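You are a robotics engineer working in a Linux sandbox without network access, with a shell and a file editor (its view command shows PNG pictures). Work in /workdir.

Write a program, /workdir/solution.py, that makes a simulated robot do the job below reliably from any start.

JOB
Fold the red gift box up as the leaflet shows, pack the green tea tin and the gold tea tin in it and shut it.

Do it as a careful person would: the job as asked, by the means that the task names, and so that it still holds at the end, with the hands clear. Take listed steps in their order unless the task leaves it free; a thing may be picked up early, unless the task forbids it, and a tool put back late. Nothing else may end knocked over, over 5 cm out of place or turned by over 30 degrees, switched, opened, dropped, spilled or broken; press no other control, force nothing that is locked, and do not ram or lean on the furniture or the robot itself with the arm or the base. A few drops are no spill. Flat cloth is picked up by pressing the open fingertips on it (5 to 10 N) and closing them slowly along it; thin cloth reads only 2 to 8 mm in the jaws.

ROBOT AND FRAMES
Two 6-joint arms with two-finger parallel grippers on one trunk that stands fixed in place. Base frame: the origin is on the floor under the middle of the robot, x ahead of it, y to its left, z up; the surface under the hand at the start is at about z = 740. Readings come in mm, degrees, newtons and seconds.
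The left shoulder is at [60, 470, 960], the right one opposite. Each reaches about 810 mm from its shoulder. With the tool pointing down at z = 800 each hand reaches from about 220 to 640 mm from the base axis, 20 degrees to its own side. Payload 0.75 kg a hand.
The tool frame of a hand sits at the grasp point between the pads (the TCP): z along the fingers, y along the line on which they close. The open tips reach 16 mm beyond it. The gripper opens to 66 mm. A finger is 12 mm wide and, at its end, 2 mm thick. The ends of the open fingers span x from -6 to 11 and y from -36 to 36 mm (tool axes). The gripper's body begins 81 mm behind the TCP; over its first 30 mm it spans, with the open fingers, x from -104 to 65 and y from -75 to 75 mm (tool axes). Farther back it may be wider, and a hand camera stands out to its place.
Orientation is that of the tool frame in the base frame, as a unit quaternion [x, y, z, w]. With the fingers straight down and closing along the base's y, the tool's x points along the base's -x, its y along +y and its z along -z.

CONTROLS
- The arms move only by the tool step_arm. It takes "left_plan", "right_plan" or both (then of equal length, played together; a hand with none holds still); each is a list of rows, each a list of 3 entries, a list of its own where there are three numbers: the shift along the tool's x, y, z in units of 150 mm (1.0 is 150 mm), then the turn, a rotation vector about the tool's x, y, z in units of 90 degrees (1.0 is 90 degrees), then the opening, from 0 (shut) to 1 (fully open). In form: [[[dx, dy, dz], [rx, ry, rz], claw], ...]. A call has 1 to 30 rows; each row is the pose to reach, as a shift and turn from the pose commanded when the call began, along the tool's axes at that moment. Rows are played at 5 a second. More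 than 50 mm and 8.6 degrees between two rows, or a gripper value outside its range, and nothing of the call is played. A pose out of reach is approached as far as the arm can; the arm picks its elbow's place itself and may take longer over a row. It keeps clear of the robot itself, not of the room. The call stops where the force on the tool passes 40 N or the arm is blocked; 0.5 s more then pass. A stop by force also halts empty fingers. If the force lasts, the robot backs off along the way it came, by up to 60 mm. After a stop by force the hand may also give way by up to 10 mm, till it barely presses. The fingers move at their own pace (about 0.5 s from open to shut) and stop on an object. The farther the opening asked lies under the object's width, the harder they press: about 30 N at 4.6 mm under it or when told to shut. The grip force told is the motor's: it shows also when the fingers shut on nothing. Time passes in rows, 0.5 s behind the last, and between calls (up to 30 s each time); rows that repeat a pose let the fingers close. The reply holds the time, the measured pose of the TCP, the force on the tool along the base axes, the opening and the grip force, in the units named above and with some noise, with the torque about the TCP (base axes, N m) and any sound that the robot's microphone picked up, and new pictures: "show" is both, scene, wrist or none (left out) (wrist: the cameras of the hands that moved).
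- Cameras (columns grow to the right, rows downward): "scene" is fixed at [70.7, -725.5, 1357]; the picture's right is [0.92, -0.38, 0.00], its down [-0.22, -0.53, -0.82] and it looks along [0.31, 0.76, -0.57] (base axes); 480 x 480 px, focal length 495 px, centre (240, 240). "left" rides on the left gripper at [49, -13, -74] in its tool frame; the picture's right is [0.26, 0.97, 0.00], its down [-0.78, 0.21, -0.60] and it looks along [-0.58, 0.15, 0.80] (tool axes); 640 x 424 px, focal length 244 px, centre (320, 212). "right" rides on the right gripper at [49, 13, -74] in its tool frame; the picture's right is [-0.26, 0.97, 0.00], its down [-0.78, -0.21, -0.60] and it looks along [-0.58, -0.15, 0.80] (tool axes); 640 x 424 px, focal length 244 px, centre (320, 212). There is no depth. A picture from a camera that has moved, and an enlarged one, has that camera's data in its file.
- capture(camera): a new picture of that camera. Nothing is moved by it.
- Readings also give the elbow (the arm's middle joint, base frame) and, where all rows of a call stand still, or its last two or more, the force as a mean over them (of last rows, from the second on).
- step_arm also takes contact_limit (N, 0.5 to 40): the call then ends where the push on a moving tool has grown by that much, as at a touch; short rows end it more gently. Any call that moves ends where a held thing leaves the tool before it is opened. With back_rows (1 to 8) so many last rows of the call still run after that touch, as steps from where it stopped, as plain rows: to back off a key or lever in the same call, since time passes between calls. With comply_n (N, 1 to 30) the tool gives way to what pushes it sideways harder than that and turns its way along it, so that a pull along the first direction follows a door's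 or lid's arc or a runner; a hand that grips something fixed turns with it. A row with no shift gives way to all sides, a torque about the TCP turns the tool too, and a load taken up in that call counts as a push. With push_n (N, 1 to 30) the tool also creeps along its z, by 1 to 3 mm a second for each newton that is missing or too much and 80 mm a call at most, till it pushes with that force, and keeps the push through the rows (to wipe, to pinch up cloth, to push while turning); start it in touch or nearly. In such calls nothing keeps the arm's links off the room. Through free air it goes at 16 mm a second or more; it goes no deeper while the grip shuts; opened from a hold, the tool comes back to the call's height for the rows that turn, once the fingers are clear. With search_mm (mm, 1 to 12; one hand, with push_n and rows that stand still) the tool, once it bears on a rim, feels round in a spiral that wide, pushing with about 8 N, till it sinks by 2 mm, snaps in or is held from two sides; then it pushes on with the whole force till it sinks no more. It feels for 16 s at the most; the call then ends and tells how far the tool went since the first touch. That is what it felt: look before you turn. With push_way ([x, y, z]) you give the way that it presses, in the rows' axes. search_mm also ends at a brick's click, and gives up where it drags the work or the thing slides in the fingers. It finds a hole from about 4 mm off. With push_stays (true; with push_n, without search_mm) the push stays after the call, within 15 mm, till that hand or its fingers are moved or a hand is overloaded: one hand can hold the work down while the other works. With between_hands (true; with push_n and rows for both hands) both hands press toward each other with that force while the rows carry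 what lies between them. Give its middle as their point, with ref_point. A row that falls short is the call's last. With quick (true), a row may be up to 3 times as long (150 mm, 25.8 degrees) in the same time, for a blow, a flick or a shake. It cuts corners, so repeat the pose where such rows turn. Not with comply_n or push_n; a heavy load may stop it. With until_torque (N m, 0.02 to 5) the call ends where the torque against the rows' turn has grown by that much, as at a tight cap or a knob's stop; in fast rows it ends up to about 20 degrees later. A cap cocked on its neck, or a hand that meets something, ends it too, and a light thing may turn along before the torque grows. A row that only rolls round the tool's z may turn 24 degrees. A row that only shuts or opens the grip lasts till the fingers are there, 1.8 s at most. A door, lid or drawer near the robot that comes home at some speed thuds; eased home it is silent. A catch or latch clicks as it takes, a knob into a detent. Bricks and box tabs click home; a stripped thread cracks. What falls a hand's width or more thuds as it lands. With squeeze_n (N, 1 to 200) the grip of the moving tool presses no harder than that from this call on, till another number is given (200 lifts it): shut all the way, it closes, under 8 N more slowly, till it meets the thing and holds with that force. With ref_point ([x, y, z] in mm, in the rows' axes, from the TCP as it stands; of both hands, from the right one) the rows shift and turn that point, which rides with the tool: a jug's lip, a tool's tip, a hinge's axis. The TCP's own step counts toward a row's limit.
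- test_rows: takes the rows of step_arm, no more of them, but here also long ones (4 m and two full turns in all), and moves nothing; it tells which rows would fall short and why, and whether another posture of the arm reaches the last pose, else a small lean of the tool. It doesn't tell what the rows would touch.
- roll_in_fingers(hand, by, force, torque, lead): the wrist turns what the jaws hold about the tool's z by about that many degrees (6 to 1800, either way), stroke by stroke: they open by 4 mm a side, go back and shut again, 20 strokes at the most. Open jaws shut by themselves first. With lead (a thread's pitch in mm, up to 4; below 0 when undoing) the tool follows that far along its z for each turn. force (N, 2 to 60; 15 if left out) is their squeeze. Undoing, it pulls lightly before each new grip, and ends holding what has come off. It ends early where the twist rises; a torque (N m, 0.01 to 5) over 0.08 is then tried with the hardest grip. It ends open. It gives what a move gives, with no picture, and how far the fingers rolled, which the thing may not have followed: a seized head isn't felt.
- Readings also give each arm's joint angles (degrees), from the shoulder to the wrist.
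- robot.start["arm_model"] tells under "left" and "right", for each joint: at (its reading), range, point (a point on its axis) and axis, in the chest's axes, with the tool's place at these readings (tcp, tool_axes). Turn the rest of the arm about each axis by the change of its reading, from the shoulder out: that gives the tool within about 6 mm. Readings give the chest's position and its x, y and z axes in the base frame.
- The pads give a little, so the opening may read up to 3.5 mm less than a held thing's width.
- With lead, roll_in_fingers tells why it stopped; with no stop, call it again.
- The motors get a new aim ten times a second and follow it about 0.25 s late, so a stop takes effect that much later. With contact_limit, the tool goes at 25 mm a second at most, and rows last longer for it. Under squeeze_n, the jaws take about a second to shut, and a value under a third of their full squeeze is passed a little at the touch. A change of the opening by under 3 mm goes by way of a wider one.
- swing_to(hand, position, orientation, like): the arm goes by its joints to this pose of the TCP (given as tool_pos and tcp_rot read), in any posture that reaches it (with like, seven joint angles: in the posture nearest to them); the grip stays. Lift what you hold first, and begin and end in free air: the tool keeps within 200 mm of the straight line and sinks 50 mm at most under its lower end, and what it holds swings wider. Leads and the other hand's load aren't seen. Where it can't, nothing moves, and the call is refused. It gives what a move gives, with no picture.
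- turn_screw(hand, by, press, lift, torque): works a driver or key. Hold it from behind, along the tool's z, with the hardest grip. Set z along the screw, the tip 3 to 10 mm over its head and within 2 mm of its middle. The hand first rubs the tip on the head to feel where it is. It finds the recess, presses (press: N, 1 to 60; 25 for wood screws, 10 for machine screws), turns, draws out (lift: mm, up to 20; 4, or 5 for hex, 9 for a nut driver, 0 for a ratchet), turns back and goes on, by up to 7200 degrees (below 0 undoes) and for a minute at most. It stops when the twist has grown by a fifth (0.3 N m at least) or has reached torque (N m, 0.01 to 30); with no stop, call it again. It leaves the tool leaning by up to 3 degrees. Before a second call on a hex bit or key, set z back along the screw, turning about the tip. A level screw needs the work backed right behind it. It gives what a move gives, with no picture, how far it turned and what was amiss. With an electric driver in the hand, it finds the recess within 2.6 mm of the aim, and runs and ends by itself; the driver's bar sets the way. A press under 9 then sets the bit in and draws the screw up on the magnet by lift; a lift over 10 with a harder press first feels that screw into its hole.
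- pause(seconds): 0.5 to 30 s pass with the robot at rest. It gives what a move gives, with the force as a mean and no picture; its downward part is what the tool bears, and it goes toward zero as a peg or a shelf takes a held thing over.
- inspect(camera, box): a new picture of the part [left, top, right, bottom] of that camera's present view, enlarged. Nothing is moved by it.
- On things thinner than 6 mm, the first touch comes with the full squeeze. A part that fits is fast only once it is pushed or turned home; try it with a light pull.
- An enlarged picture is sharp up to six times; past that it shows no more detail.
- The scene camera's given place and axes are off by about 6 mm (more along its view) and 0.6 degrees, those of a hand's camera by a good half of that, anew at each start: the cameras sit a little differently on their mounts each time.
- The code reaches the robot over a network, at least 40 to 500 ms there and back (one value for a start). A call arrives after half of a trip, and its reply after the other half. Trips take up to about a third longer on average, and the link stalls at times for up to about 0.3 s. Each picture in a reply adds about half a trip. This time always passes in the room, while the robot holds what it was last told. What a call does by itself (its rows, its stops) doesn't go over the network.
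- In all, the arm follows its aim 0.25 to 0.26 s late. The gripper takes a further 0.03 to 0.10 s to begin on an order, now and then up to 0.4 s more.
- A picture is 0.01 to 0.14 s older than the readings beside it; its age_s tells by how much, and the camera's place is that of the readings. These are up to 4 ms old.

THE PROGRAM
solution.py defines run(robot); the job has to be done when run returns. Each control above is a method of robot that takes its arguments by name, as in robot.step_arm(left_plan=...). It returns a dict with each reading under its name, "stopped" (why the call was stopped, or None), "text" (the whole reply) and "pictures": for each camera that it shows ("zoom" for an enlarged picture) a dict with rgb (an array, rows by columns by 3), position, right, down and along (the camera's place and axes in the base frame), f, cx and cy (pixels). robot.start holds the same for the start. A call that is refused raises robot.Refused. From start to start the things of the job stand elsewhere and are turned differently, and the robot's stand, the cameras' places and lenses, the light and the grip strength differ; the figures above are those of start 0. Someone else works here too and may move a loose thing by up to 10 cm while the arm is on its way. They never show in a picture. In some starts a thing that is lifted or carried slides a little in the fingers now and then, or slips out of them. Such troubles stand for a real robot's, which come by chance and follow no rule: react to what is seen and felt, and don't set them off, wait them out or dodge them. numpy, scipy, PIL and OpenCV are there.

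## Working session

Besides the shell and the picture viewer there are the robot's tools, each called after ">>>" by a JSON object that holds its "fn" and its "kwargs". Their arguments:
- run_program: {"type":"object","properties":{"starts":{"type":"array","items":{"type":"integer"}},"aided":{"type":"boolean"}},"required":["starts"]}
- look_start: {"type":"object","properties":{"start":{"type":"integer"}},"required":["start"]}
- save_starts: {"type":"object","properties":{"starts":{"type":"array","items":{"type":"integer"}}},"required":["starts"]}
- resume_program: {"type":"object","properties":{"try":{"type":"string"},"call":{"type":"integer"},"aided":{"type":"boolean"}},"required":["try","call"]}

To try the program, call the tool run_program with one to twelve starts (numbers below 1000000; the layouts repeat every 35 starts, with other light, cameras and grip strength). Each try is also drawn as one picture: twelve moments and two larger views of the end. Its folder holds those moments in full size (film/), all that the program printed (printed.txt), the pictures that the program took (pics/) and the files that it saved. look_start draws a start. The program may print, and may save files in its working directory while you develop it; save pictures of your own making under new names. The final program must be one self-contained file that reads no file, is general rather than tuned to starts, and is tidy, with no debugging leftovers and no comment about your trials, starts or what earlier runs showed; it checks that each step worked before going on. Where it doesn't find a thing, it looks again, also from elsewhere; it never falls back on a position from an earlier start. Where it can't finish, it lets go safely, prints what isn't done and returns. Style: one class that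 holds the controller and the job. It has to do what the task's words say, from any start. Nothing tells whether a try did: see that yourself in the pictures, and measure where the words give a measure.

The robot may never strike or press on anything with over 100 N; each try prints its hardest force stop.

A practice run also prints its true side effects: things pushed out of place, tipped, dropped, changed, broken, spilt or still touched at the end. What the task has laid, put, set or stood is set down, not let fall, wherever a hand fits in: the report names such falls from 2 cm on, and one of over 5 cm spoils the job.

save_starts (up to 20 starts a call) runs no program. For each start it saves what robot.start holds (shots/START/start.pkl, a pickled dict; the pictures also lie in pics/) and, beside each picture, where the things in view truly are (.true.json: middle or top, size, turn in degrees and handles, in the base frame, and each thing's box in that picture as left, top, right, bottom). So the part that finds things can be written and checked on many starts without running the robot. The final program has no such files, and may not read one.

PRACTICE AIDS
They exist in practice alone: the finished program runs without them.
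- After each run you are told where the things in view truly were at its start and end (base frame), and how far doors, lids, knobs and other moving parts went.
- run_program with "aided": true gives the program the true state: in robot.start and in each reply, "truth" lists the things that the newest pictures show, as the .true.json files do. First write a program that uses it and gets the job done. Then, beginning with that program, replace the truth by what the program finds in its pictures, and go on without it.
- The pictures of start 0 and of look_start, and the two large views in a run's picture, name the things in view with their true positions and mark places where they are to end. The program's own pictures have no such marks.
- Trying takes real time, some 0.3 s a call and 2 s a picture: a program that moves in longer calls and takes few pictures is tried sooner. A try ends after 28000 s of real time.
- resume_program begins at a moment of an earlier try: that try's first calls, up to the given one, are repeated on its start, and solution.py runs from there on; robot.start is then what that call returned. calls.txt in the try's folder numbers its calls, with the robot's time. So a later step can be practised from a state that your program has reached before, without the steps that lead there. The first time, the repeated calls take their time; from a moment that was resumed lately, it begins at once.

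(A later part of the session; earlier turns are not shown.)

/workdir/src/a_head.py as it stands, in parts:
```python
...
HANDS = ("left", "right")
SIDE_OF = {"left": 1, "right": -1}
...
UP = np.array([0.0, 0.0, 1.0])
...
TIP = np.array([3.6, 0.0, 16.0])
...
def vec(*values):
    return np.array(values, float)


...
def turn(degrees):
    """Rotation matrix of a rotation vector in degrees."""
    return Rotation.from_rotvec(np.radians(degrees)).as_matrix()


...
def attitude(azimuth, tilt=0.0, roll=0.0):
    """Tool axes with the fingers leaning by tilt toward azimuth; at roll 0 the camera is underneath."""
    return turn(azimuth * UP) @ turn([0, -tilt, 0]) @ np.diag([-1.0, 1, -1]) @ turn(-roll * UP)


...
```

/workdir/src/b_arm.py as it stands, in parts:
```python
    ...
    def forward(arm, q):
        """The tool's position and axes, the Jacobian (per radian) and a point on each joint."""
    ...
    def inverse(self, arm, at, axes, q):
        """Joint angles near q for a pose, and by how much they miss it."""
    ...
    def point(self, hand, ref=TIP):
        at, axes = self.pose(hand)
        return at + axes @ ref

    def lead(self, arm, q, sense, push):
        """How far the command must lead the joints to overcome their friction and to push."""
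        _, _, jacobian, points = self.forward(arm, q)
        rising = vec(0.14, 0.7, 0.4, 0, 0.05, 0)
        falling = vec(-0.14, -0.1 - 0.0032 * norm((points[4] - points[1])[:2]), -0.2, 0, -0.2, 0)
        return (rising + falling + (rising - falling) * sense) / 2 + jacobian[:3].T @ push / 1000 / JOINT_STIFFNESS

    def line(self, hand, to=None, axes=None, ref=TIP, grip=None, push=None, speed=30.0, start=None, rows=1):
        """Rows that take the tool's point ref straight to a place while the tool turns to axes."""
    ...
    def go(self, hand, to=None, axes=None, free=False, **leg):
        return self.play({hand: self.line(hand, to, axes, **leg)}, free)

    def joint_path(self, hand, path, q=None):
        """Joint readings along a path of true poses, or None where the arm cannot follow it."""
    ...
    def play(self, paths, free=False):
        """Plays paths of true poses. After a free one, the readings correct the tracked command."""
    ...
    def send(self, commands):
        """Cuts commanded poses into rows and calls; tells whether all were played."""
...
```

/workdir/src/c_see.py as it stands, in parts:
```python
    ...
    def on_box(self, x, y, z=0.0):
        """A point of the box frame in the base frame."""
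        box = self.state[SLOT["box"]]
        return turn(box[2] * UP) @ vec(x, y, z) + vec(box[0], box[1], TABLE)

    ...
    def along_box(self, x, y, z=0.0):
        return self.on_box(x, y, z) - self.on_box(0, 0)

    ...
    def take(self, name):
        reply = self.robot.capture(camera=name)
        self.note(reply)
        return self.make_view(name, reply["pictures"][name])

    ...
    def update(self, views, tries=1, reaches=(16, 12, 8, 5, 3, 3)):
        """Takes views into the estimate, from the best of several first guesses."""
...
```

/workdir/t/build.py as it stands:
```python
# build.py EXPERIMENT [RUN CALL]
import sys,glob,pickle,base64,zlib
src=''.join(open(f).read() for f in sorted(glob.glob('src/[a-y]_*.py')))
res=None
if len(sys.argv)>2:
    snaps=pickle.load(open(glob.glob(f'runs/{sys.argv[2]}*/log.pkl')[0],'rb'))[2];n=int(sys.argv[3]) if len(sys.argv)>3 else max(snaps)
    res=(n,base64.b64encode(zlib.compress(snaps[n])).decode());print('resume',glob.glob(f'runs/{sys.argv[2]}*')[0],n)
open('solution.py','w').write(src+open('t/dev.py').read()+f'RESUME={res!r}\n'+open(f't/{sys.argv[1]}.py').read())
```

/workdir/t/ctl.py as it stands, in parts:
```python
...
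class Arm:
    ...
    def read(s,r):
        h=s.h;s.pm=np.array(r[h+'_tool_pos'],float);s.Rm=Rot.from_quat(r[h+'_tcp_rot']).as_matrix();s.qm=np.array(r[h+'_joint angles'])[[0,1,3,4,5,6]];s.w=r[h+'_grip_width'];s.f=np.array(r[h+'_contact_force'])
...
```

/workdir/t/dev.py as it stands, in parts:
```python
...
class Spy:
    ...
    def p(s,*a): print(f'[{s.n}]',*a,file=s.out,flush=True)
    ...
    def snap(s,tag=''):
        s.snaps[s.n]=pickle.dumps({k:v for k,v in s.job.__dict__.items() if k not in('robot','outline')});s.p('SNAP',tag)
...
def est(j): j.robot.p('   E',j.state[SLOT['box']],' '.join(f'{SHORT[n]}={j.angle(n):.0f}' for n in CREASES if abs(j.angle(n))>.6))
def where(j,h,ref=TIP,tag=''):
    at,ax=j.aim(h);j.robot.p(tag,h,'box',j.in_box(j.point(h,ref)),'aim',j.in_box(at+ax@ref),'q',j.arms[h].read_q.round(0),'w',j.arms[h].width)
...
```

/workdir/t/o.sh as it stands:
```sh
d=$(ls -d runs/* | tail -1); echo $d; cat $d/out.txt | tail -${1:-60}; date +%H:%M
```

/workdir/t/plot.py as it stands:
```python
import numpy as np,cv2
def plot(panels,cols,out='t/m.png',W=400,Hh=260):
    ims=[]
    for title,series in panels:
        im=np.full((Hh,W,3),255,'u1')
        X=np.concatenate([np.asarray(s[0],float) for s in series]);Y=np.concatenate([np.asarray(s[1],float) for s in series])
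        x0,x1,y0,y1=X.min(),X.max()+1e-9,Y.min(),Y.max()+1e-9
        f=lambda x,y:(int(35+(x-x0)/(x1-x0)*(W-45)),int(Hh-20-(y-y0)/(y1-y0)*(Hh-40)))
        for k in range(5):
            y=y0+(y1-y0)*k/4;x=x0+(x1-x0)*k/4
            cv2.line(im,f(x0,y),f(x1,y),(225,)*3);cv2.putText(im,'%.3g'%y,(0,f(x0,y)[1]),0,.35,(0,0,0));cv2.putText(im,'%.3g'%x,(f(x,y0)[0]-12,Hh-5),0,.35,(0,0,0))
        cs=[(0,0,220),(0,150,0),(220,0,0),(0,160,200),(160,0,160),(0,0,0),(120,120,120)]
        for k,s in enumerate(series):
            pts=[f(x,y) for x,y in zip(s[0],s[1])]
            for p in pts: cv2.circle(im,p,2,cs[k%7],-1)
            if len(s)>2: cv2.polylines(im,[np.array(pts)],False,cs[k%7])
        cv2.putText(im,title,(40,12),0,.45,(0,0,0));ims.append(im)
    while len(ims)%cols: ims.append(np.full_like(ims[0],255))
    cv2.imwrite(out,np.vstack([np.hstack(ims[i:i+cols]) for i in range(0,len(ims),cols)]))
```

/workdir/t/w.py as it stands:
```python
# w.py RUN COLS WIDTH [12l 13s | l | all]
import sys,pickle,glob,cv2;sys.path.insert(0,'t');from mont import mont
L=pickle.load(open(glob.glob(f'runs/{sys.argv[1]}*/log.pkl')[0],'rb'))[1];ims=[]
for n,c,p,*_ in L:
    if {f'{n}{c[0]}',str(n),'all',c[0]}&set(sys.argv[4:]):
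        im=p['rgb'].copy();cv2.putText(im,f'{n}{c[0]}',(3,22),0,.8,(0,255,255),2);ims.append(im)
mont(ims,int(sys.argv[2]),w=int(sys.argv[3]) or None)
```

View /workdir/t/m.png

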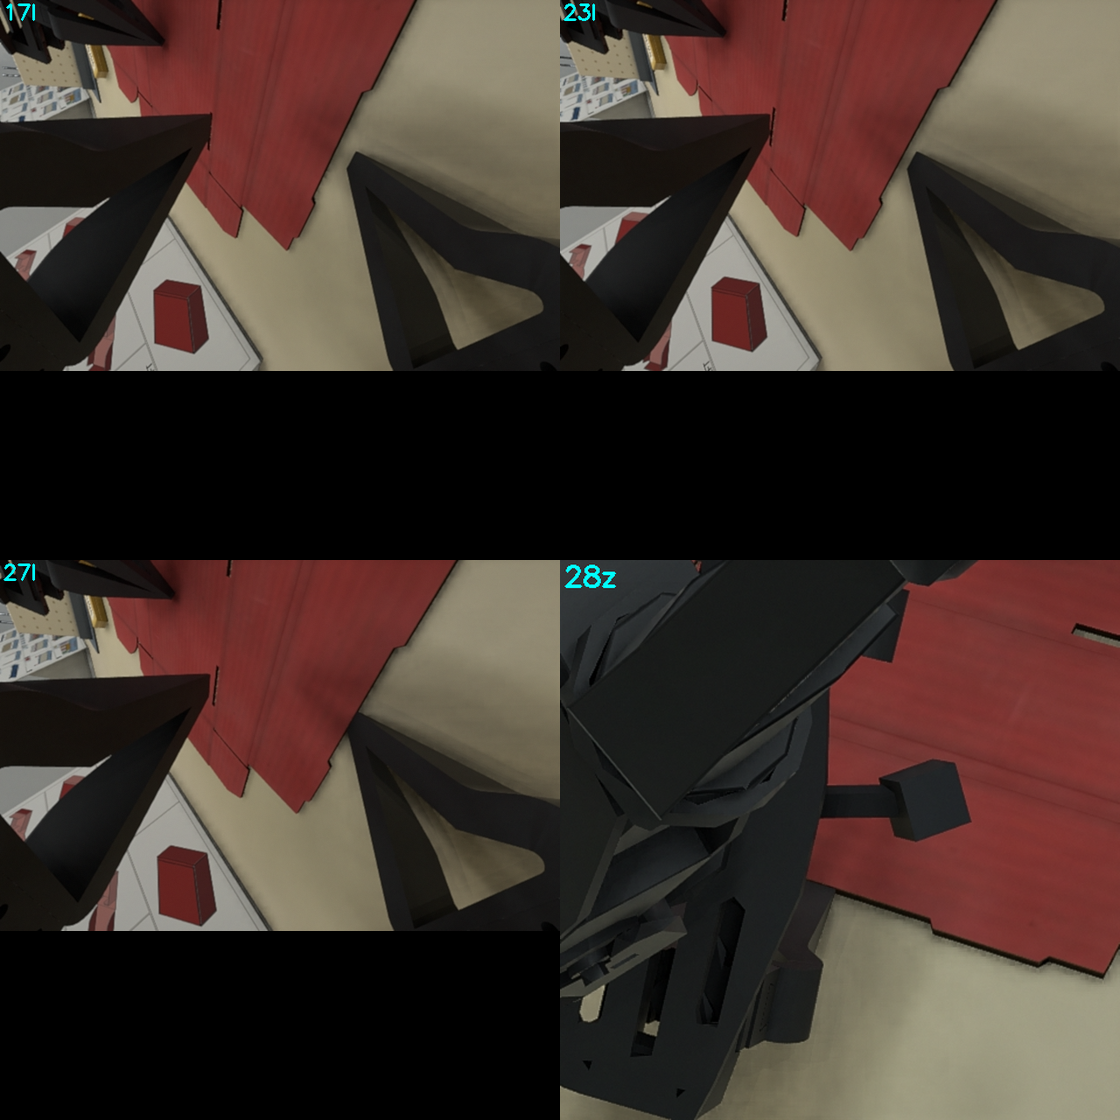

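```bash
cd /workdir; cat > t/x2.py <<'E'
def experiment(j):
    D=[]
    for (x,y,az,tilt,roll) in [(420,140,-45,30,0),(430,160,-90,40,90),(420,200,-30,10,-40)]:
        P={h:j.on_box(0,65-s*y) for h,s in SIDE_OF.items()}
        j.play({h:j.line(h,P[h]+40*UP,attitude(s*az,tilt,s*roll),grip=0) for h,s in SIDE_OF.items()},True)
        j.play({h:j.line(h,P[h]+8*UP,speed=10) for h,s in SIDE_OF.items()},True)
        for d in [(0,0,0),(0,0,-8),(0,0,-14),(4,0,-14),(8,0,-14),(0,0,-14),(-8,0,-14),(0,0,-14),(0,4,-14),(0,8,-14),(0,0,-14),(0,-8,-14),(0,0,-14)]:
            cm={}
            for h,s in SIDE_OF.items():
                a=j.arms[h];path=j.line(h,P[h]+vec(*d)*[1,s,1]);q=j.joint_path(h,path)[-1];a.q=q;cm[h]=[(*j.forward(a,q+j.lead(a,q,np.zeros(6),np.zeros(3)))[:2],0)]*3
            ok=j.send(cm);r=j.robot.last
            for h in HANDS:
                a=j.arms[h];D.append((h,j.inverse(a,*a.commanded,a.q)[0],a.read_q.copy(),j.forward(a,a.read_q)[2],r[h+'_contact_force'],r.get(h+'_mean force'),r[h+'_ft_torque']))
            j.robot.p(d,j.point('left')-P['left'],r.get('left_mean force'),(D[-2][1]-D[-2][2]).round(2).tolist())
            if not ok: return
        j.play({h:j.line(h,P[h]+40*UP) for h,s in SIDE_OF.items()})
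    pickle.dump(D,open('D.pkl','wb'))
E
python3 t/build.py x2 008 9
```

```text
resume runs/008_start4 9
```

>>> {"fn": "resume_program", "kwargs": {"try": "runs/008_start4", "call": 9}}

```text
start 4: the program ran to its end; ended at 80 s after 48 calls; force stops 0; side effects: none; picture: runs/009_start4/film.png
truly, at the start (base frame, mm): red gift box middle [423.0, 35.0, 741.0], turned 180.0 degrees; green tea tin middle [471.0, 379.0, 750.0], turned 92.0 degrees; red gift box inside top [423.0, 33.0, 743.0], turned 180.0 degrees; gold tea tin middle [509.0, -359.0, 750.0], turned -59.0 degrees; red gift box right back ear middle [310.0, -73.0, 741.0], turned to 0.0 degrees (shut 90.0, open 0.0); red gift box wall top middle [423.0, 173.0, 741.0], turned to -0.0 degrees (shut 90.0, open 0.0); red gift box inner wall middle [424.0, 202.0, 741.0], turned to -0.0 degrees (shut 90.0, open 0.0); red gift box right lid wing middle [320.0, -180.0, 741.0], turned to 0.0 degrees (shut 90.0, open 0.0); red gift box front wall middle [423.0, 143.0, 741.0], turned to -0.0 degrees (shut 90.0, open 0.0); red gift box right front ear middle [310.0, 142.0, 741.0], turned to -0.0 degrees (shut 90.0, open 0.0); red gift box back wall middle [423.0, -74.0, 741.0], turned to -0.0 degrees (shut 90.0, open 0.0); red gift box lid middle [423.0, -177.0, 741.0], turned to 0.0 degrees (shut 90.0, open 0.0); red gift box right side middle [310.0, 35.0, 741.0], turned to -0.0 degrees (shut 90.0, open 0.0); red gift box left front ear middle [536.0, 142.0, 741.0], turned to -0.0 degrees (shut 90.0, open 0.0); red gift box lid flap middle [422.0, -275.0, 741.0], turned to 0.0 degrees (shut 90.0, open 0.0); red gift box left lid wing middle [525.0, -180.0, 741.0], turned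 to 0.0 degrees (shut 90.0, open 0.0)
truly, at the end (base frame, mm): red gift box middle [439.0, 34.0, 742.0], turned -180.0 degrees; green tea tin middle [471.0, 379.0, 750.0], turned 92.0 degrees; red gift box inside top [439.0, 32.0, 743.0], turned -180.0 degrees; gold tea tin middle [509.0, -359.0, 750.0], turned -59.0 degrees; red gift box wall top middle [439.0, 172.0, 742.0], turned to -0.1 degrees (shut 90.0, open 0.0); red gift box front wall middle [439.0, 142.0, 742.0], turned to -0.1 degrees (shut 90.0, open 0.0); red gift box inner wall middle [439.0, 202.0, 742.0], turned to 0.2 degrees (shut 90.0, open 0.0); red gift box lid flap middle [439.0, -276.0, 742.0], turned to 0.2 degrees (shut 90.0, open 0.0); red gift box lid middle [439.0, -177.0, 741.0], turned to 0.0 degrees (shut 90.0, open 0.0); red gift box right lid wing middle [337.0, -180.0, 742.0], turned to 0.3 degrees (shut 90.0, open 0.0); red gift box right front ear middle [326.0, 142.0, 742.0], turned to 0.1 degrees (shut 90.0, open 0.0); red gift box left lid wing middle [542.0, -180.0, 742.0], turned to 0.2 degrees (shut 90.0, open 0.0); red gift box left front ear middle [552.0, 142.0, 742.0], turned to 0.1 degrees (shut 90.0, open 0.0); red gift box back wall middle [439.0, -74.0, 742.0], turned to -0.0 degrees (shut 90.0, open 0.0); red gift box right side middle [326.0, 34.0, 742.0], turned to 0.0 degrees (shut 90.0, open 0.0); red gift box right back ear middle [326.0, -73.0, 742.0], turned to 0.0 degrees (shut 90.0, open 0.0)
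truly, parts that move: red gift box right back ear turns from 90 (shut) to 0 (open) degrees: 0 at the start, 0 to 0 on the way, 0 at the end; red gift box wall top turns from 90 (shut) to 0 (open) degrees: -0 at the start, -0.1 to 0.1 on the way, -0.1 at the end; red gift box inner wall turns from 90 (shut) to 0 (open) degrees: -0 at the start, -0 to 0.2 on the way, 0.2 at the end; red gift box right lid wing turns from 90 (shut) to 0 (open) degrees: 0 at the start, 0 to 0.3 on the way, 0.3 at the end; red gift box front wall turns from 90 (shut) to 0 (open) degrees: -0 at the start, -0.1 to 0.1 on the way, -0.1 at the end; red gift box right front ear turns from 90 (shut) to 0 (open) degrees: -0 at the start, -0 to 0.1 on the way, 0.1 at the end; red gift box back wall turns from 90 (shut) to 0 (open) degrees: -0 at the start, -0.2 to -0 on the way, -0 at the end; red gift box lid turns from 90 (shut) to 0 (open) degrees: 0 at the start, 0 to 0.2 on the way, 0 at the end
```

```bash
cd /workdir; sh t/o.sh
```

```text
runs/009_start4
[12] (0, 0, 0) [ 3.6 -2.9 10.4] [-0.29, 1.06, 3.76] [0.05, 0.76, 0.28, -0.09, -0.35, 0.07]
[13] (0, 0, -8) [ 4.9 -3.5  7.1] [-4.9, 6.77, 12.82] [0.11, 1.37, 0.09, -0.09, -0.25, 0.08]
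[14] (0, 0, -14) [ 7.  -4.3  7.1] [-10.44, 13.6, 21.83] [0.18, 2.09, 0.0, 0.34, -0.3, -0.15]
[15] (4, 0, -14) [10.3 -5.3  7.2] [-12.93, 13.47, 20.11] [0.03, 2.08, -0.17, 0.62, 0.16, -0.56]
[16] (8, 0, -14) [14.8 -6.   6.9] [-13.18, 12.63, 18.97] [0.02, 1.92, 0.02, 0.29, 0.16, -0.35]
[17] (0, 0, -14) [14.5 -6.2  7. ] [2.16, 2.85, 16.44] [0.6, 1.36, 1.15, 0.52, -0.01, -0.34]
[18] (-8, 0, -14) [10.  -6.1  7.5] [10.86, -4.71, 10.14] [0.93, 1.24, 1.37, 0.25, 0.38, -0.1]
[19] (0, 0, -14) [10.1 -6.1  7.3] [-3.42, 6.77, 12.15] [0.24, 1.79, 0.22, 1.31, 0.65, -1.23]
[20] (0, 4, -14) [10.3 -6.   7.3] [3.38, -3.15, 12.34] [-0.08, 1.49, 0.84, 1.67, 0.43, -1.83]
[21] (0, 8, -14) [10.  -6.2  7.3] [5.58, -7.38, 11.78] [-0.47, 1.22, 1.33, 2.48, 0.49, -2.78]
[22] (0, 0, -14) [10.1 -6.2  7.2] [-4.43, 7.71, 13.02] [0.26, 1.77, 0.29, 0.54, 0.49, -0.45]
[23] (0, -8, -14) [10.9 -6.1  7.3] [-12.98, 20.07, 21.87] [1.03, 2.25, -0.27, -0.78, -0.38, 1.03]
[24] (0, 0, -14) [10.9 -6.3  7.3] [-4.05, 7.15, 21.25] [0.3, 1.67, 0.88, 1.28, -0.53, -1.29]
[28] (0, 0, 0) [ 3.3 -2.2  8.5] [-3.55, 3.05, 4.05] [-0.03, 0.6, 0.11, -0.16, -0.05, -0.17]
[29] (0, 0, -8) [ 3.3 -2.8  5.2] [-8.46, 7.84, 11.33] [-0.05, 1.27, -0.13, -0.01, -0.23, -0.41]
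[30] (0, 0, -14) [ 5.8 -3.2  4.9] [-11.29, 11.2, 19.26] [0.24, 1.82, -0.13, -0.3, -0.74, -0.11]
[31] (4, 0, -14) [ 9.6 -4.   4.8] [-12.97, 11.35, 19.15] [0.15, 1.78, -0.25, -0.97, -0.59, 0.55]
[32] (8, 0, -14) [13.5 -4.2  4.9] [-13.82, 10.99, 18.78] [0.17, 1.71, -0.14, -0.84, -0.77, 0.51]
[33] (0, 0, -14) [13.6 -4.4  5. ] [4.75, 3.79, 14.38] [0.64, 1.11, 1.14, -0.71, -0.9, -0.18]
[34] (-8, 0, -14) [10.6 -4.2  5.4] [12.4, -2.27, 9.42] [0.81, 1.03, 1.45, -1.18, -0.37, -0.19]
[35] (0, 0, -14) [10.7 -4.1  5.2] [-4.91, 5.63, 13.31] [0.28, 1.65, 0.12, -1.47, -0.04, 0.5]
[36] (0, 4, -14) [10.6 -4.2  5.3] [1.42, -1.6, 10.66] [-0.18, 1.44, 0.69, -1.21, 0.01, -0.3]
[37] (0, 8, -14) [ 9.8 -3.3  5.5] [6.44, -7.46, 7.95] [-0.46, 1.24, 1.04, -1.33, -0.25, -0.1]
[38] (0, 0, -14) [10.  -3.2  5.3] [-4.11, 4.53, 12.11] [0.46, 1.63, 0.19, -1.01, -0.52, 0.22]
[39] (0, -8, -14) [10.8 -6.1  5.2] [-8.33, 14.42, 17.77] [1.03, 1.88, -0.34, -0.91, -0.54, 0.53]
[40] (0, 0, -14) [10.8 -6.4  5.3] [1.93, 2.42, 14.27] [0.1, 1.43, 0.66, -1.01, -0.29, 0.12]
[44] (0, 0, 0) [ 0.9 -1.5  6.9] [-7.29, 6.21, 3.32] [-0.08, 0.43, 0.16, -0.03, -0.6, 0.18]
[45] (0, 0, -8) [ 3.1 -1.7  5.1] [-7.8, 7.76, 12.46] [0.01, 1.22, 0.13, 0.2, -0.91, 0.17]
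[46] (0, 0, -14) [ 5.3 -1.9  4.9] [-8.14, 8.57, 19.6] [0.16, 1.95, 0.12, 0.23, -1.16, 0.3]
[47] (4, 0, -14) [ 8.7 -1.7  4.8] [-13.36, 13.51, 20.27] [0.1, 2.08, -0.29, 0.36, -0.67, -0.13]
[48] (8, 0, -14) [13.2 -1.8  5.2] [-14.23, 13.73, 19.97] [0.09, 2.05, -0.16, 0.5, -0.78, -0.13]
[49] (0, 0, -14) [13.1 -1.7  5.3] [3.76, 1.43, 17.31] [0.77, 1.54, 0.89, 0.27, -0.7, 0.65]
[50] (-8, 0, -14) [10.8 -1.9  5.3] [13.14, -2.08, 12.16] [1.15, 1.31, 1.31, 0.59, -0.09, 0.62]
[51] (0, 0, -14) [10.8 -2.   5.3] [-4.77, 9.8, 14.88] [0.45, 1.83, 0.26, 0.82, -0.18, 0.01]
[52] (0, 4, -14) [10.9 -2.   5.2] [1.37, 1.39, 15.72] [0.15, 1.54, 0.84, 0.56, -0.33, -0.06]
[53] (0, 8, -14) [10.9 -1.9  5.1] [5.09, -4.87, 15.02] [-0.2, 1.36, 1.17, 0.5, -0.12, -0.25]
[54] (0, 0, -14) [10.9 -2.   5.2] [-6.58, 10.57, 16.07] [0.56, 1.78, 0.37, 0.35, -0.31, 0.5]
[55] (0, -8, -14) [11.3 -1.9  5. ] [-11.78, 19.11, 21.62] [1.31, 2.1, -0.28, 0.4, -0.7, 0.75]
[56] (0, 0, -14) [11.3 -1.8  4.9] [0.08, 5.03, 21.31] [0.47, 1.5, 0.95, 0.84, -1.14, -0.25]
[57] SNAP end
16:56
```

```bash
cd /workdir; cat > t/a.py <<'E'
import pickle,numpy as np
exec(open('t/plot.py').read())
D=pickle.load(open('runs/009_start4/D.pkl','rb'))
e=np.array([d[1]-d[2] for d in D]);tau=np.array([d[3][:3].T@np.array(d[5])/1000 for d in D]);tau2=tau+np.array([d[3][3:].T@np.array(d[6]) for d in D])
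for j in range(6):
    ee=e[:,j].reshape(3,13,2);tt=tau[:,j].reshape(3,13,2);t2=tau2[:,j].reshape(3,13,2);ee=ee-ee.mean(1,keepdims=True);tt=tt-tt.mean(1,keepdims=True);t2=t2-t2.mean(1,keepdims=True)
    print(j,(-(ee*tt).sum(1)/(ee*ee).sum(1)).round(2).ravel(),(-(ee*t2).sum(1)/(ee*ee).sum(1)).round(2).ravel(),np.corrcoef(ee.ravel(),tt.ravel())[0,1].round(2))
E
python3 t/a.py
```

```text
0 [2.28 2.52 2.71 3.12 2.38 2.57] [2.35 2.34 2.53 2.81 2.37 2.55] -0.91
1 [1.51 3.35 1.82 2.58 2.47 1.27] [1.75 3.29 1.86 2.57 2.63 1.65] -0.44
2 [5.89 3.28 5.24 6.08 6.93 5.96] [5.74 3.44 5.27 6.11 6.69 5.74] -0.95
3 [-0.03 -0.    0.93  1.47  0.68  0.74] [0.   0.   1.08 1.61 0.88 0.97] -0.04
4 [1.55 0.63 1.32 0.76 2.42 1.76] [1.97 1.11 1.58 1.29 2.76 2.16] -0.37
5 [-0.  0. -0.  0. -0.  0.] [-0.03 -0.01 -0.17 -0.07 -0.02 -0.07] -0.25
```

```bash
cd /workdir; sed -i 's/^JOINT_STIFFNESS = .*/JOINT_STIFFNESS = np.array([2.5, 5.0, 5.5, 0.8, 1.5, 0.5])  # N m per degree/' src/a_head.py
cat >> t/dev.py <<'E'
def lean(j,out,along,ramp,flip=1):
    """closing along box direction out; tips toward +y(box) by along..., tips inward by ramp"""
    o=j.along_box(*out);y=o*flip;A=np.c_[np.cross(y,-UP),y,-UP];h=np.cross(UP,o)
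    return turn(ramp*h)@turn(along*o)@A
def corner(A,o,w=66):
    c=[vec(x,np.sign(A[:,1]@o)*w/2,17) for x in(-1.3,8.5)];return min(c,key=lambda v:(A@v)[2])
E
cat > t/x3.py <<'E'
def experiment(j):
    o=j.along_box(-1,0);A=lean(j,(-1,0),-38,15,-1);ref=corner(A,o);j.robot.p(A[:,2],A[:,0],ref)
    j.play({'left':j.line('left',j.on_box(-144,-45,25),A,ref),'right':j.line('right',j.on_box(-50,55,25),attitude(65,40,0),grip=0)},True)
    j.update([j.take('left')]);est(j)
    j.go('right',j.on_box(-50,55,6),speed=10);j.go('right',push=vec(0,0,-14),rows=2);where(j,'right')
    j.go('left',j.on_box(-143,-45,0),ref=ref,speed=8);where(j,'left',ref)
    j.robot.snap();j.take('left')
    j.go('left',j.on_box(-136,-45,0.5),ref=ref,speed=3);where(j,'left',ref);j.take('left');j.robot.snap()
    for a in(6,15,30,45):
        r=48;j.go('left',j.on_box(-86.5-r*np.cos(np.radians(a)),-45,.5+r*np.sin(np.radians(a))),ref=ref,speed=4);where(j,'left',ref);j.take('left');j.robot.snap()
    j.go('left',j.on_box(-150,-45,50),ref=ref,speed=8);j.take('left')
E
python3 t/build.py x3 008 9
```

```text
resume runs/008_start4 9
```

>>> {"fn": "resume_program", "kwargs": {"try": "runs/008_start4", "call": 9, "aided": true}}

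```text
start 4: the program ran to its end; ended at 22 s after 4 calls; force stops 0; side effects: gift box is still touched; picture: runs/010_start4/film.png
truly, at the start (base frame, mm): red gift box middle [423.0, 35.0, 741.0], turned 180.0 degrees; green tea tin middle [471.0, 379.0, 750.0], turned 92.0 degrees; red gift box inside top [423.0, 33.0, 743.0], turned 180.0 degrees; gold tea tin middle [509.0, -359.0, 750.0], turned -59.0 degrees; red gift box right back ear middle [310.0, -73.0, 741.0], turned to 0.0 degrees (shut 90.0, open 0.0); red gift box wall top middle [423.0, 173.0, 741.0], turned to -0.0 degrees (shut 90.0, open 0.0); red gift box inner wall middle [424.0, 202.0, 741.0], turned to -0.0 degrees (shut 90.0, open 0.0); red gift box right lid wing middle [320.0, -180.0, 741.0], turned to 0.0 degrees (shut 90.0, open 0.0); red gift box front wall middle [423.0, 143.0, 741.0], turned to -0.0 degrees (shut 90.0, open 0.0); red gift box right front ear middle [310.0, 142.0, 741.0], turned to -0.0 degrees (shut 90.0, open 0.0); red gift box back wall middle [423.0, -74.0, 741.0], turned to -0.0 degrees (shut 90.0, open 0.0); red gift box lid middle [423.0, -177.0, 741.0], turned to 0.0 degrees (shut 90.0, open 0.0); red gift box right side middle [310.0, 35.0, 741.0], turned to -0.0 degrees (shut 90.0, open 0.0); red gift box left front ear middle [536.0, 142.0, 741.0], turned to -0.0 degrees (shut 90.0, open 0.0); red gift box lid flap middle [422.0, -275.0, 741.0], turned to 0.0 degrees (shut 90.0, open 0.0); red gift box left lid wing middle [525.0, -180.0, 741.0], turned to 0.0 degrees (shut 90.0, open 0.0)
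truly, at the end (base frame, mm): red gift box middle [424.0, 36.0, 741.0], turned 180.0 degrees; green tea tin middle [471.0, 379.0, 750.0], turned 92.0 degrees; red gift box inside top [424.0, 34.0, 743.0], turned 180.0 degrees; gold tea tin middle [509.0, -359.0, 750.0], turned -59.0 degrees; red gift box left front ear middle [537.0, 143.0, 742.0], turned to -0.0 degrees (shut 90.0, open 0.0); red gift box left side middle [537.0, 35.0, 741.0], turned to 0.1 degrees (shut 90.0, open 0.0); red gift box back wall middle [424.0, -73.0, 741.0], turned to 0.1 degrees (shut 90.0, open 0.0); red gift box left back ear middle [537.0, -72.0, 741.0], turned to 0.1 degrees (shut 90.0, open 0.0); red gift box front wall middle [424.0, 144.0, 742.0], turned to 0.0 degrees (shut 90.0, open 0.0); red gift box wall top middle [424.0, 174.0, 742.0], turned to -0.0 degrees (shut 90.0, open 0.0); red gift box lid middle [424.0, -176.0, 742.0], turned to -0.0 degrees (shut 90.0, open 0.0); red gift box inner wall middle [424.0, 203.0, 742.0], turned to -0.0 degrees (shut 90.0, open 0.0); red gift box left lid wing middle [526.0, -179.0, 742.0], turned to 0.0 degrees (shut 90.0, open 0.0); red gift box right back ear middle [311.0, -72.0, 741.0], turned to 0.0 degrees (shut 90.0, open 0.0); red gift box right side middle [311.0, 36.0, 742.0], turned to 0.0 degrees (shut 90.0, open 0.0); red gift box right lid wing middle [321.0, -179.0, 742.0], turned to -0.0 degrees (shut 90.0, open 0.0)
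truly, parts that move: red gift box right back ear turns from 90 (shut) to 0 (open) degrees: 0 at the start, 0 to 0 on the way, 0 at the end; red gift box wall top turns from 90 (shut) to 0 (open) degrees: -0 at the start, -0 to -0 on the way, -0 at the end; red gift box inner wall turns from 90 (shut) to 0 (open) degrees: -0 at the start, -0 to -0 on the way, -0 at the end; red gift box right lid wing turns from 90 (shut) to 0 (open) degrees: 0 at the start, 0 to 0 on the way, -0 at the end; red gift box front wall turns from 90 (shut) to 0 (open) degrees: -0 at the start, -0 to -0 on the way, 0 at the end; red gift box right front ear turns from 90 (shut) to 0 (open) degrees: -0 at the start, -0 to -0 on the way, -0 at the end; red gift box back wall turns from 90 (shut) to 0 (open) degrees: -0 at the start, -0 to 0.1 on the way, 0.1 at the end; red gift box lid turns from 90 (shut) to 0 (open) degrees: 0 at the start, 0 to 0 on the way, -0 at the end
```

```bash
cd /workdir; sh t/o.sh | grep -v SNAP; python3 t/w.py 010 3 500 l
```

```text
runs/010_start4
[9] [-0.2 -0.6 -0.8] [ 0.2 -0.8  0.6] [ -1.3 -33.   17. ]
[11]    T [423.0, 35.0, 180.0, 0] 
[11]    E [424.6  33.7 179.5] 
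[13]  right box [-50.7  52.9   6.5] aim [-50.  55.   6.] q [ 43.  48.  85.  56.  17. -70.] w 0.0
[13] Traceback (most recent call last):
  File "solution.py", line 609, in run
    try: experiment(j)
         ~~~~~~~~~~^^^
  File "solution.py", line 639, in experiment
    j.go('left',j.on_box(-143,-45,0),ref=ref,speed=8);where(j,'left',ref)
    ~~~~^^^^^^^^^^^^^^^^^^^^^^^^^^^^^^^^^^^^^^^^^^^^^
  File "solution.py", line 231, in go
    return self.play({hand: self.line(hand, to, axes, **leg)}, free)
           ~~~~~~~~~^^^^^^^^^^^^^^^^^^^^^^^^^^^^^^^^^^^^^^^^^^^^^^^^
  File "solution.py", line 251, in play
    raise Failure(f"the {hand} arm does not reach")
<run_path>.Failure: the left arm does not reach

16:58
```

```bash
cd /workdir; sed -i 's/lean(j,(-1,0),-38,15,-1)/lean(j,(-1,0),-45,10,-1)/; s/,-45,\([0-9.]\)/,-62,\1/g' t/x3.py; sed -i 's/lean(j,(-1,0),-62,10/lean(j,(-1,0),-45,10/' t/x3.py; grep -c -- -62 t/x3.py; python3 t/build.py x3 008 9
```

```text
5
resume runs/008_start4 9
```

>>> {"fn": "resume_program", "kwargs": {"try": "runs/008_start4", "call": 9, "aided": true}}

```text
start 4: the program ran to its end; ended at 32 s after 18 calls; force stops 0; side effects: gift box is still touched; picture: runs/011_start4/film.png
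truly, at the start (base frame, mm): red gift box middle [423.0, 35.0, 741.0], turned 180.0 degrees; green tea tin middle [471.0, 379.0, 750.0], turned 92.0 degrees; red gift box inside top [423.0, 33.0, 743.0], turned 180.0 degrees; gold tea tin middle [509.0, -359.0, 750.0], turned -59.0 degrees; red gift box right back ear middle [310.0, -73.0, 741.0], turned to 0.0 degrees (shut 90.0, open 0.0); red gift box wall top middle [423.0, 173.0, 741.0], turned to -0.0 degrees (shut 90.0, open 0.0); red gift box inner wall middle [424.0, 202.0, 741.0], turned to -0.0 degrees (shut 90.0, open 0.0); red gift box right lid wing middle [320.0, -180.0, 741.0], turned to 0.0 degrees (shut 90.0, open 0.0); red gift box front wall middle [423.0, 143.0, 741.0], turned to -0.0 degrees (shut 90.0, open 0.0); red gift box right front ear middle [310.0, 142.0, 741.0], turned to -0.0 degrees (shut 90.0, open 0.0); red gift box back wall middle [423.0, -74.0, 741.0], turned to -0.0 degrees (shut 90.0, open 0.0); red gift box lid middle [423.0, -177.0, 741.0], turned to 0.0 degrees (shut 90.0, open 0.0); red gift box right side middle [310.0, 35.0, 741.0], turned to -0.0 degrees (shut 90.0, open 0.0); red gift box left front ear middle [536.0, 142.0, 741.0], turned to -0.0 degrees (shut 90.0, open 0.0); red gift box lid flap middle [422.0, -275.0, 741.0], turned to 0.0 degrees (shut 90.0, open 0.0); red gift box left lid wing middle [525.0, -180.0, 741.0], turned to 0.0 degrees (shut 90.0, open 0.0)
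truly, at the end (base frame, mm): red gift box middle [421.0, 35.0, 741.0], turned -178.0 degrees; green tea tin middle [471.0, 379.0, 750.0], turned 92.0 degrees; red gift box inside top [422.0, 33.0, 743.0], turned -178.0 degrees; gold tea tin middle [509.0, -359.0, 750.0], turned -59.0 degrees; red gift box back wall middle [425.0, -73.0, 742.0], turned to 0.2 degrees (shut 90.0, open 0.0); red gift box left front ear middle [531.0, 146.0, 742.0], turned to -0.0 degrees (shut 90.0, open 0.0); red gift box left back ear middle [538.0, -69.0, 742.0], turned to 0.1 degrees (shut 90.0, open 0.0); red gift box left side middle [535.0, 39.0, 742.0], turned to 0.2 degrees (shut 90.0, open 0.0); red gift box front wall middle [418.0, 143.0, 742.0], turned to -0.0 degrees (shut 90.0, open 0.0); red gift box wall top middle [417.0, 173.0, 742.0], turned to -0.0 degrees (shut 90.0, open 0.0); red gift box lid middle [428.0, -176.0, 742.0], turned to -0.2 degrees (shut 90.0, open 0.0); red gift box left lid wing middle [531.0, -176.0, 742.0], turned to 0.0 degrees (shut 90.0, open 0.0); red gift box right back ear middle [312.0, -76.0, 742.0], turned to 0.1 degrees (shut 90.0, open 0.0); red gift box inner wall middle [416.0, 203.0, 742.0], turned to -0.0 degrees (shut 90.0, open 0.0); red gift box right side middle [308.0, 32.0, 742.0], turned to 0.0 degrees (shut 90.0, open 0.0); red gift box right lid wing middle [326.0, -183.0, 742.0], turned to -0.0 degrees (shut 90.0, open 0.0)
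truly, parts that move: red gift box right back ear turns from 90 (shut) to 0 (open) degrees: 0 at the start, 0 to 0.1 on the way, 0.1 at the end; red gift box wall top turns from 90 (shut) to 0 (open) degrees: -0 at the start, -0 to -0 on the way, -0 at the end; red gift box inner wall turns from 90 (shut) to 0 (open) degrees: -0 at the start, -0 to -0 on the way, -0 at the end; red gift box right lid wing turns from 90 (shut) to 0 (open) degrees: 0 at the start, 0 to 0 on the way, -0 at the end; red gift box front wall turns from 90 (shut) to 0 (open) degrees: -0 at the start, -0 to -0 on the way, -0 at the end; red gift box right front ear turns from 90 (shut) to 0 (open) degrees: -0 at the start, -0 to -0 on the way, -0 at the end; red gift box back wall turns from 90 (shut) to 0 (open) degrees: -0 at the start, -0 to 0.2 on the way, 0.2 at the end; red gift box lid turns from 90 (shut) to 0 (open) degrees: 0 at the start, -0.2 to 0 on the way, -0.2 at the end
```

```bash
cd /workdir; sh t/o.sh | grep -v SNAP; python3 t/w.py 011 3 450 l
```

```text
runs/011_start4
[9] [-0.1 -0.7 -0.7] [ 0.1 -0.7  0.7] [ -1.3 -33.   17. ]
[11]    T [423.0, 35.0, 180.0, 0] 
[11]    E [424.3  34.2 179.5] 
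[13]  right box [-50.9  53.6   6.6] aim [-50.  55.   6.] q [ 43.  48.  85.  57.  17. -70.] w 0.0
[14]  left box [-143.9  -60.9    1.6] aim [-143.  -62.    0.] q [25. 62. 57. 51. 62. 89.] w 66.2
[15]    T [424.0, 36.0, 180.0, 0] 
[16]  left box [-139.9  -61.9    2.8] aim [-136.   -62.     0.5] q [25. 61. 60. 52. 60. 88.] w 65.8
[17]    T [424.0, 36.0, -180.0, 0] s-=2
[18]  left box [-138.1  -63.4    5.8] aim [-134.2  -62.     5.5] q [25. 60. 62. 52. 60. 87.] w 65.8
[19]    T [423.0, 35.0, -179.0, 0] s-=4
[20]  left box [-135.   -63.3   12.3] aim [-132.9  -62.    12.9] q [25. 58. 63. 52. 60. 87.] w 65.8
[21]    T [421.0, 35.0, -178.0, 0] 
[22]  left box [-129.   -60.8   22.9] aim [-128.1  -62.    24.5] q [25. 57. 65. 52. 60. 87.] w 65.8
[23]    T [421.0, 35.0, -178.0, 0] 
[24]  left box [-120.1  -61.5   34. ] aim [-120.4  -62.    34.4] q [26. 54. 68. 52. 60. 87.] w 65.8
[25]    T [421.0, 35.0, -178.0, 0] 
[27]    T [421.0, 35.0, -178.0, 0] 
16:59
```

```bash
cd /workdir && ls -la . src t && wc -l src/* t/*.py
```

```text
.:
total 92
drwxr-xr-x  8 agent agent  4096 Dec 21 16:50 .
drwxr-xr-x 22 root  root   4096 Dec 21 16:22 ..
drwxr-xr-x  2 agent agent  4096 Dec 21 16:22 pics
drwxr-xr-x 12 agent agent  4096 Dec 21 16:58 runs
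drwxr-xr-x 37 agent agent  4096 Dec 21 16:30 shots
-rw-r--r--  1 agent agent 55914 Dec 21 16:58 solution.py
drwxr-xr-x  2 agent agent  4096 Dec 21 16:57 src
drwxr-xr-x  3 agent agent  4096 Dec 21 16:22 start0
drwxr-xr-x  2 agent agent  4096 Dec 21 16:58 t

src:
total 44
drwxr-xr-x 2 agent agent  4096 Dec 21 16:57 .
drwxr-xr-x 8 agent agent  4096 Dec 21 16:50 ..
-rw-r--r-- 1 agent agent  5071 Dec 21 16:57 a_head.py
-rw-r--r-- 1 agent agent  8676 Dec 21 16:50 b_arm.py
-rw-r--r-- 1 agent agent 15923 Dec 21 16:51 c_see.py

t:
total 59420
drwxr-xr-x 2 agent agent     4096 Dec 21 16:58 .
drwxr-xr-x 8 agent agent     4096 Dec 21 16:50 ..
-rw-r--r-- 1 agent agent      619 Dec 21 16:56 a.py
-rw-r--r-- 1 agent agent 11988128 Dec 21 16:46 avg.npy
-rw-r--r-- 1 agent agent      573 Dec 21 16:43 base.py
-rw-r--r-- 1 agent agent      538 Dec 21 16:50 build.py
-rw-r--r-- 1 agent agent 47607559 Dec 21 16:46 cal.pkl
-rw-r--r-- 1 agent agent     3102 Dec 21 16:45 cal.py
-rw-r--r-- 1 agent agent     2553 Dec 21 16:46 cal2.py
-rw-r--r-- 1 agent agent     4239 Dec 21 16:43 ctl.py
-rw-r--r-- 1 agent agent     4055 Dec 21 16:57 dev.py
-rw-r--r-- 1 agent agent      876 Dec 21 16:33 e1.py
-rw-r--r-- 1 agent agent     1355 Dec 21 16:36 e2.py
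-rw-r--r-- 1 agent agent      647 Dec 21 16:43 e3.py
-rw-r--r-- 1 agent agent     1514 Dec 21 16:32 geo.py
-rw-r--r-- 1 agent agent     1234 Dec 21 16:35 kin.py
-rw-r--r-- 1 agent agent      681 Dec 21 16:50 lib.py
-rw-r--r-- 1 agent agent  1137942 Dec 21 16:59 m.png
-rw-r--r-- 1 agent agent      720 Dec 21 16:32 mont.py
-rw-r--r-- 1 agent agent       83 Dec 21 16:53 o.sh
-rw-r--r-- 1 agent agent     1193 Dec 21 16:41 plot.py
-rw-r--r-- 1 agent agent     1887 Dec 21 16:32 poses.pkl
-rw-r--r-- 1 agent agent      527 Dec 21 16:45 v.py
-rw-r--r-- 1 agent agent     4463 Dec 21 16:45 vis.py
-rw-r--r-- 1 agent agent      424 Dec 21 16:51 w.py
-rw-r--r-- 1 agent agent      786 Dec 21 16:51 x1.py
-rw-r--r-- 1 agent agent     1241 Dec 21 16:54 x2.py
-rw-r--r-- 1 agent agent      866 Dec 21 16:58 x3.py
  135 src/a_head.py
  162 src/b_arm.py
  275 src/c_see.py
    7 t/a.py
   10 t/base.py
    8 t/build.py
   36 t/cal.py
   33 t/cal2.py
   70 t/ctl.py
   60 t/dev.py
   16 t/e1.py
   23 t/e2.py
    6 t/e3.py
   28 t/geo.py
   26 t/kin.py
   12 t/lib.py
   14 t/mont.py
   19 t/plot.py
    9 t/v.py
   75 t/vis.py
    7 t/w.py
   12 t/x1.py
   17 t/x2.py
   11 t/x3.py
 1071 total
```

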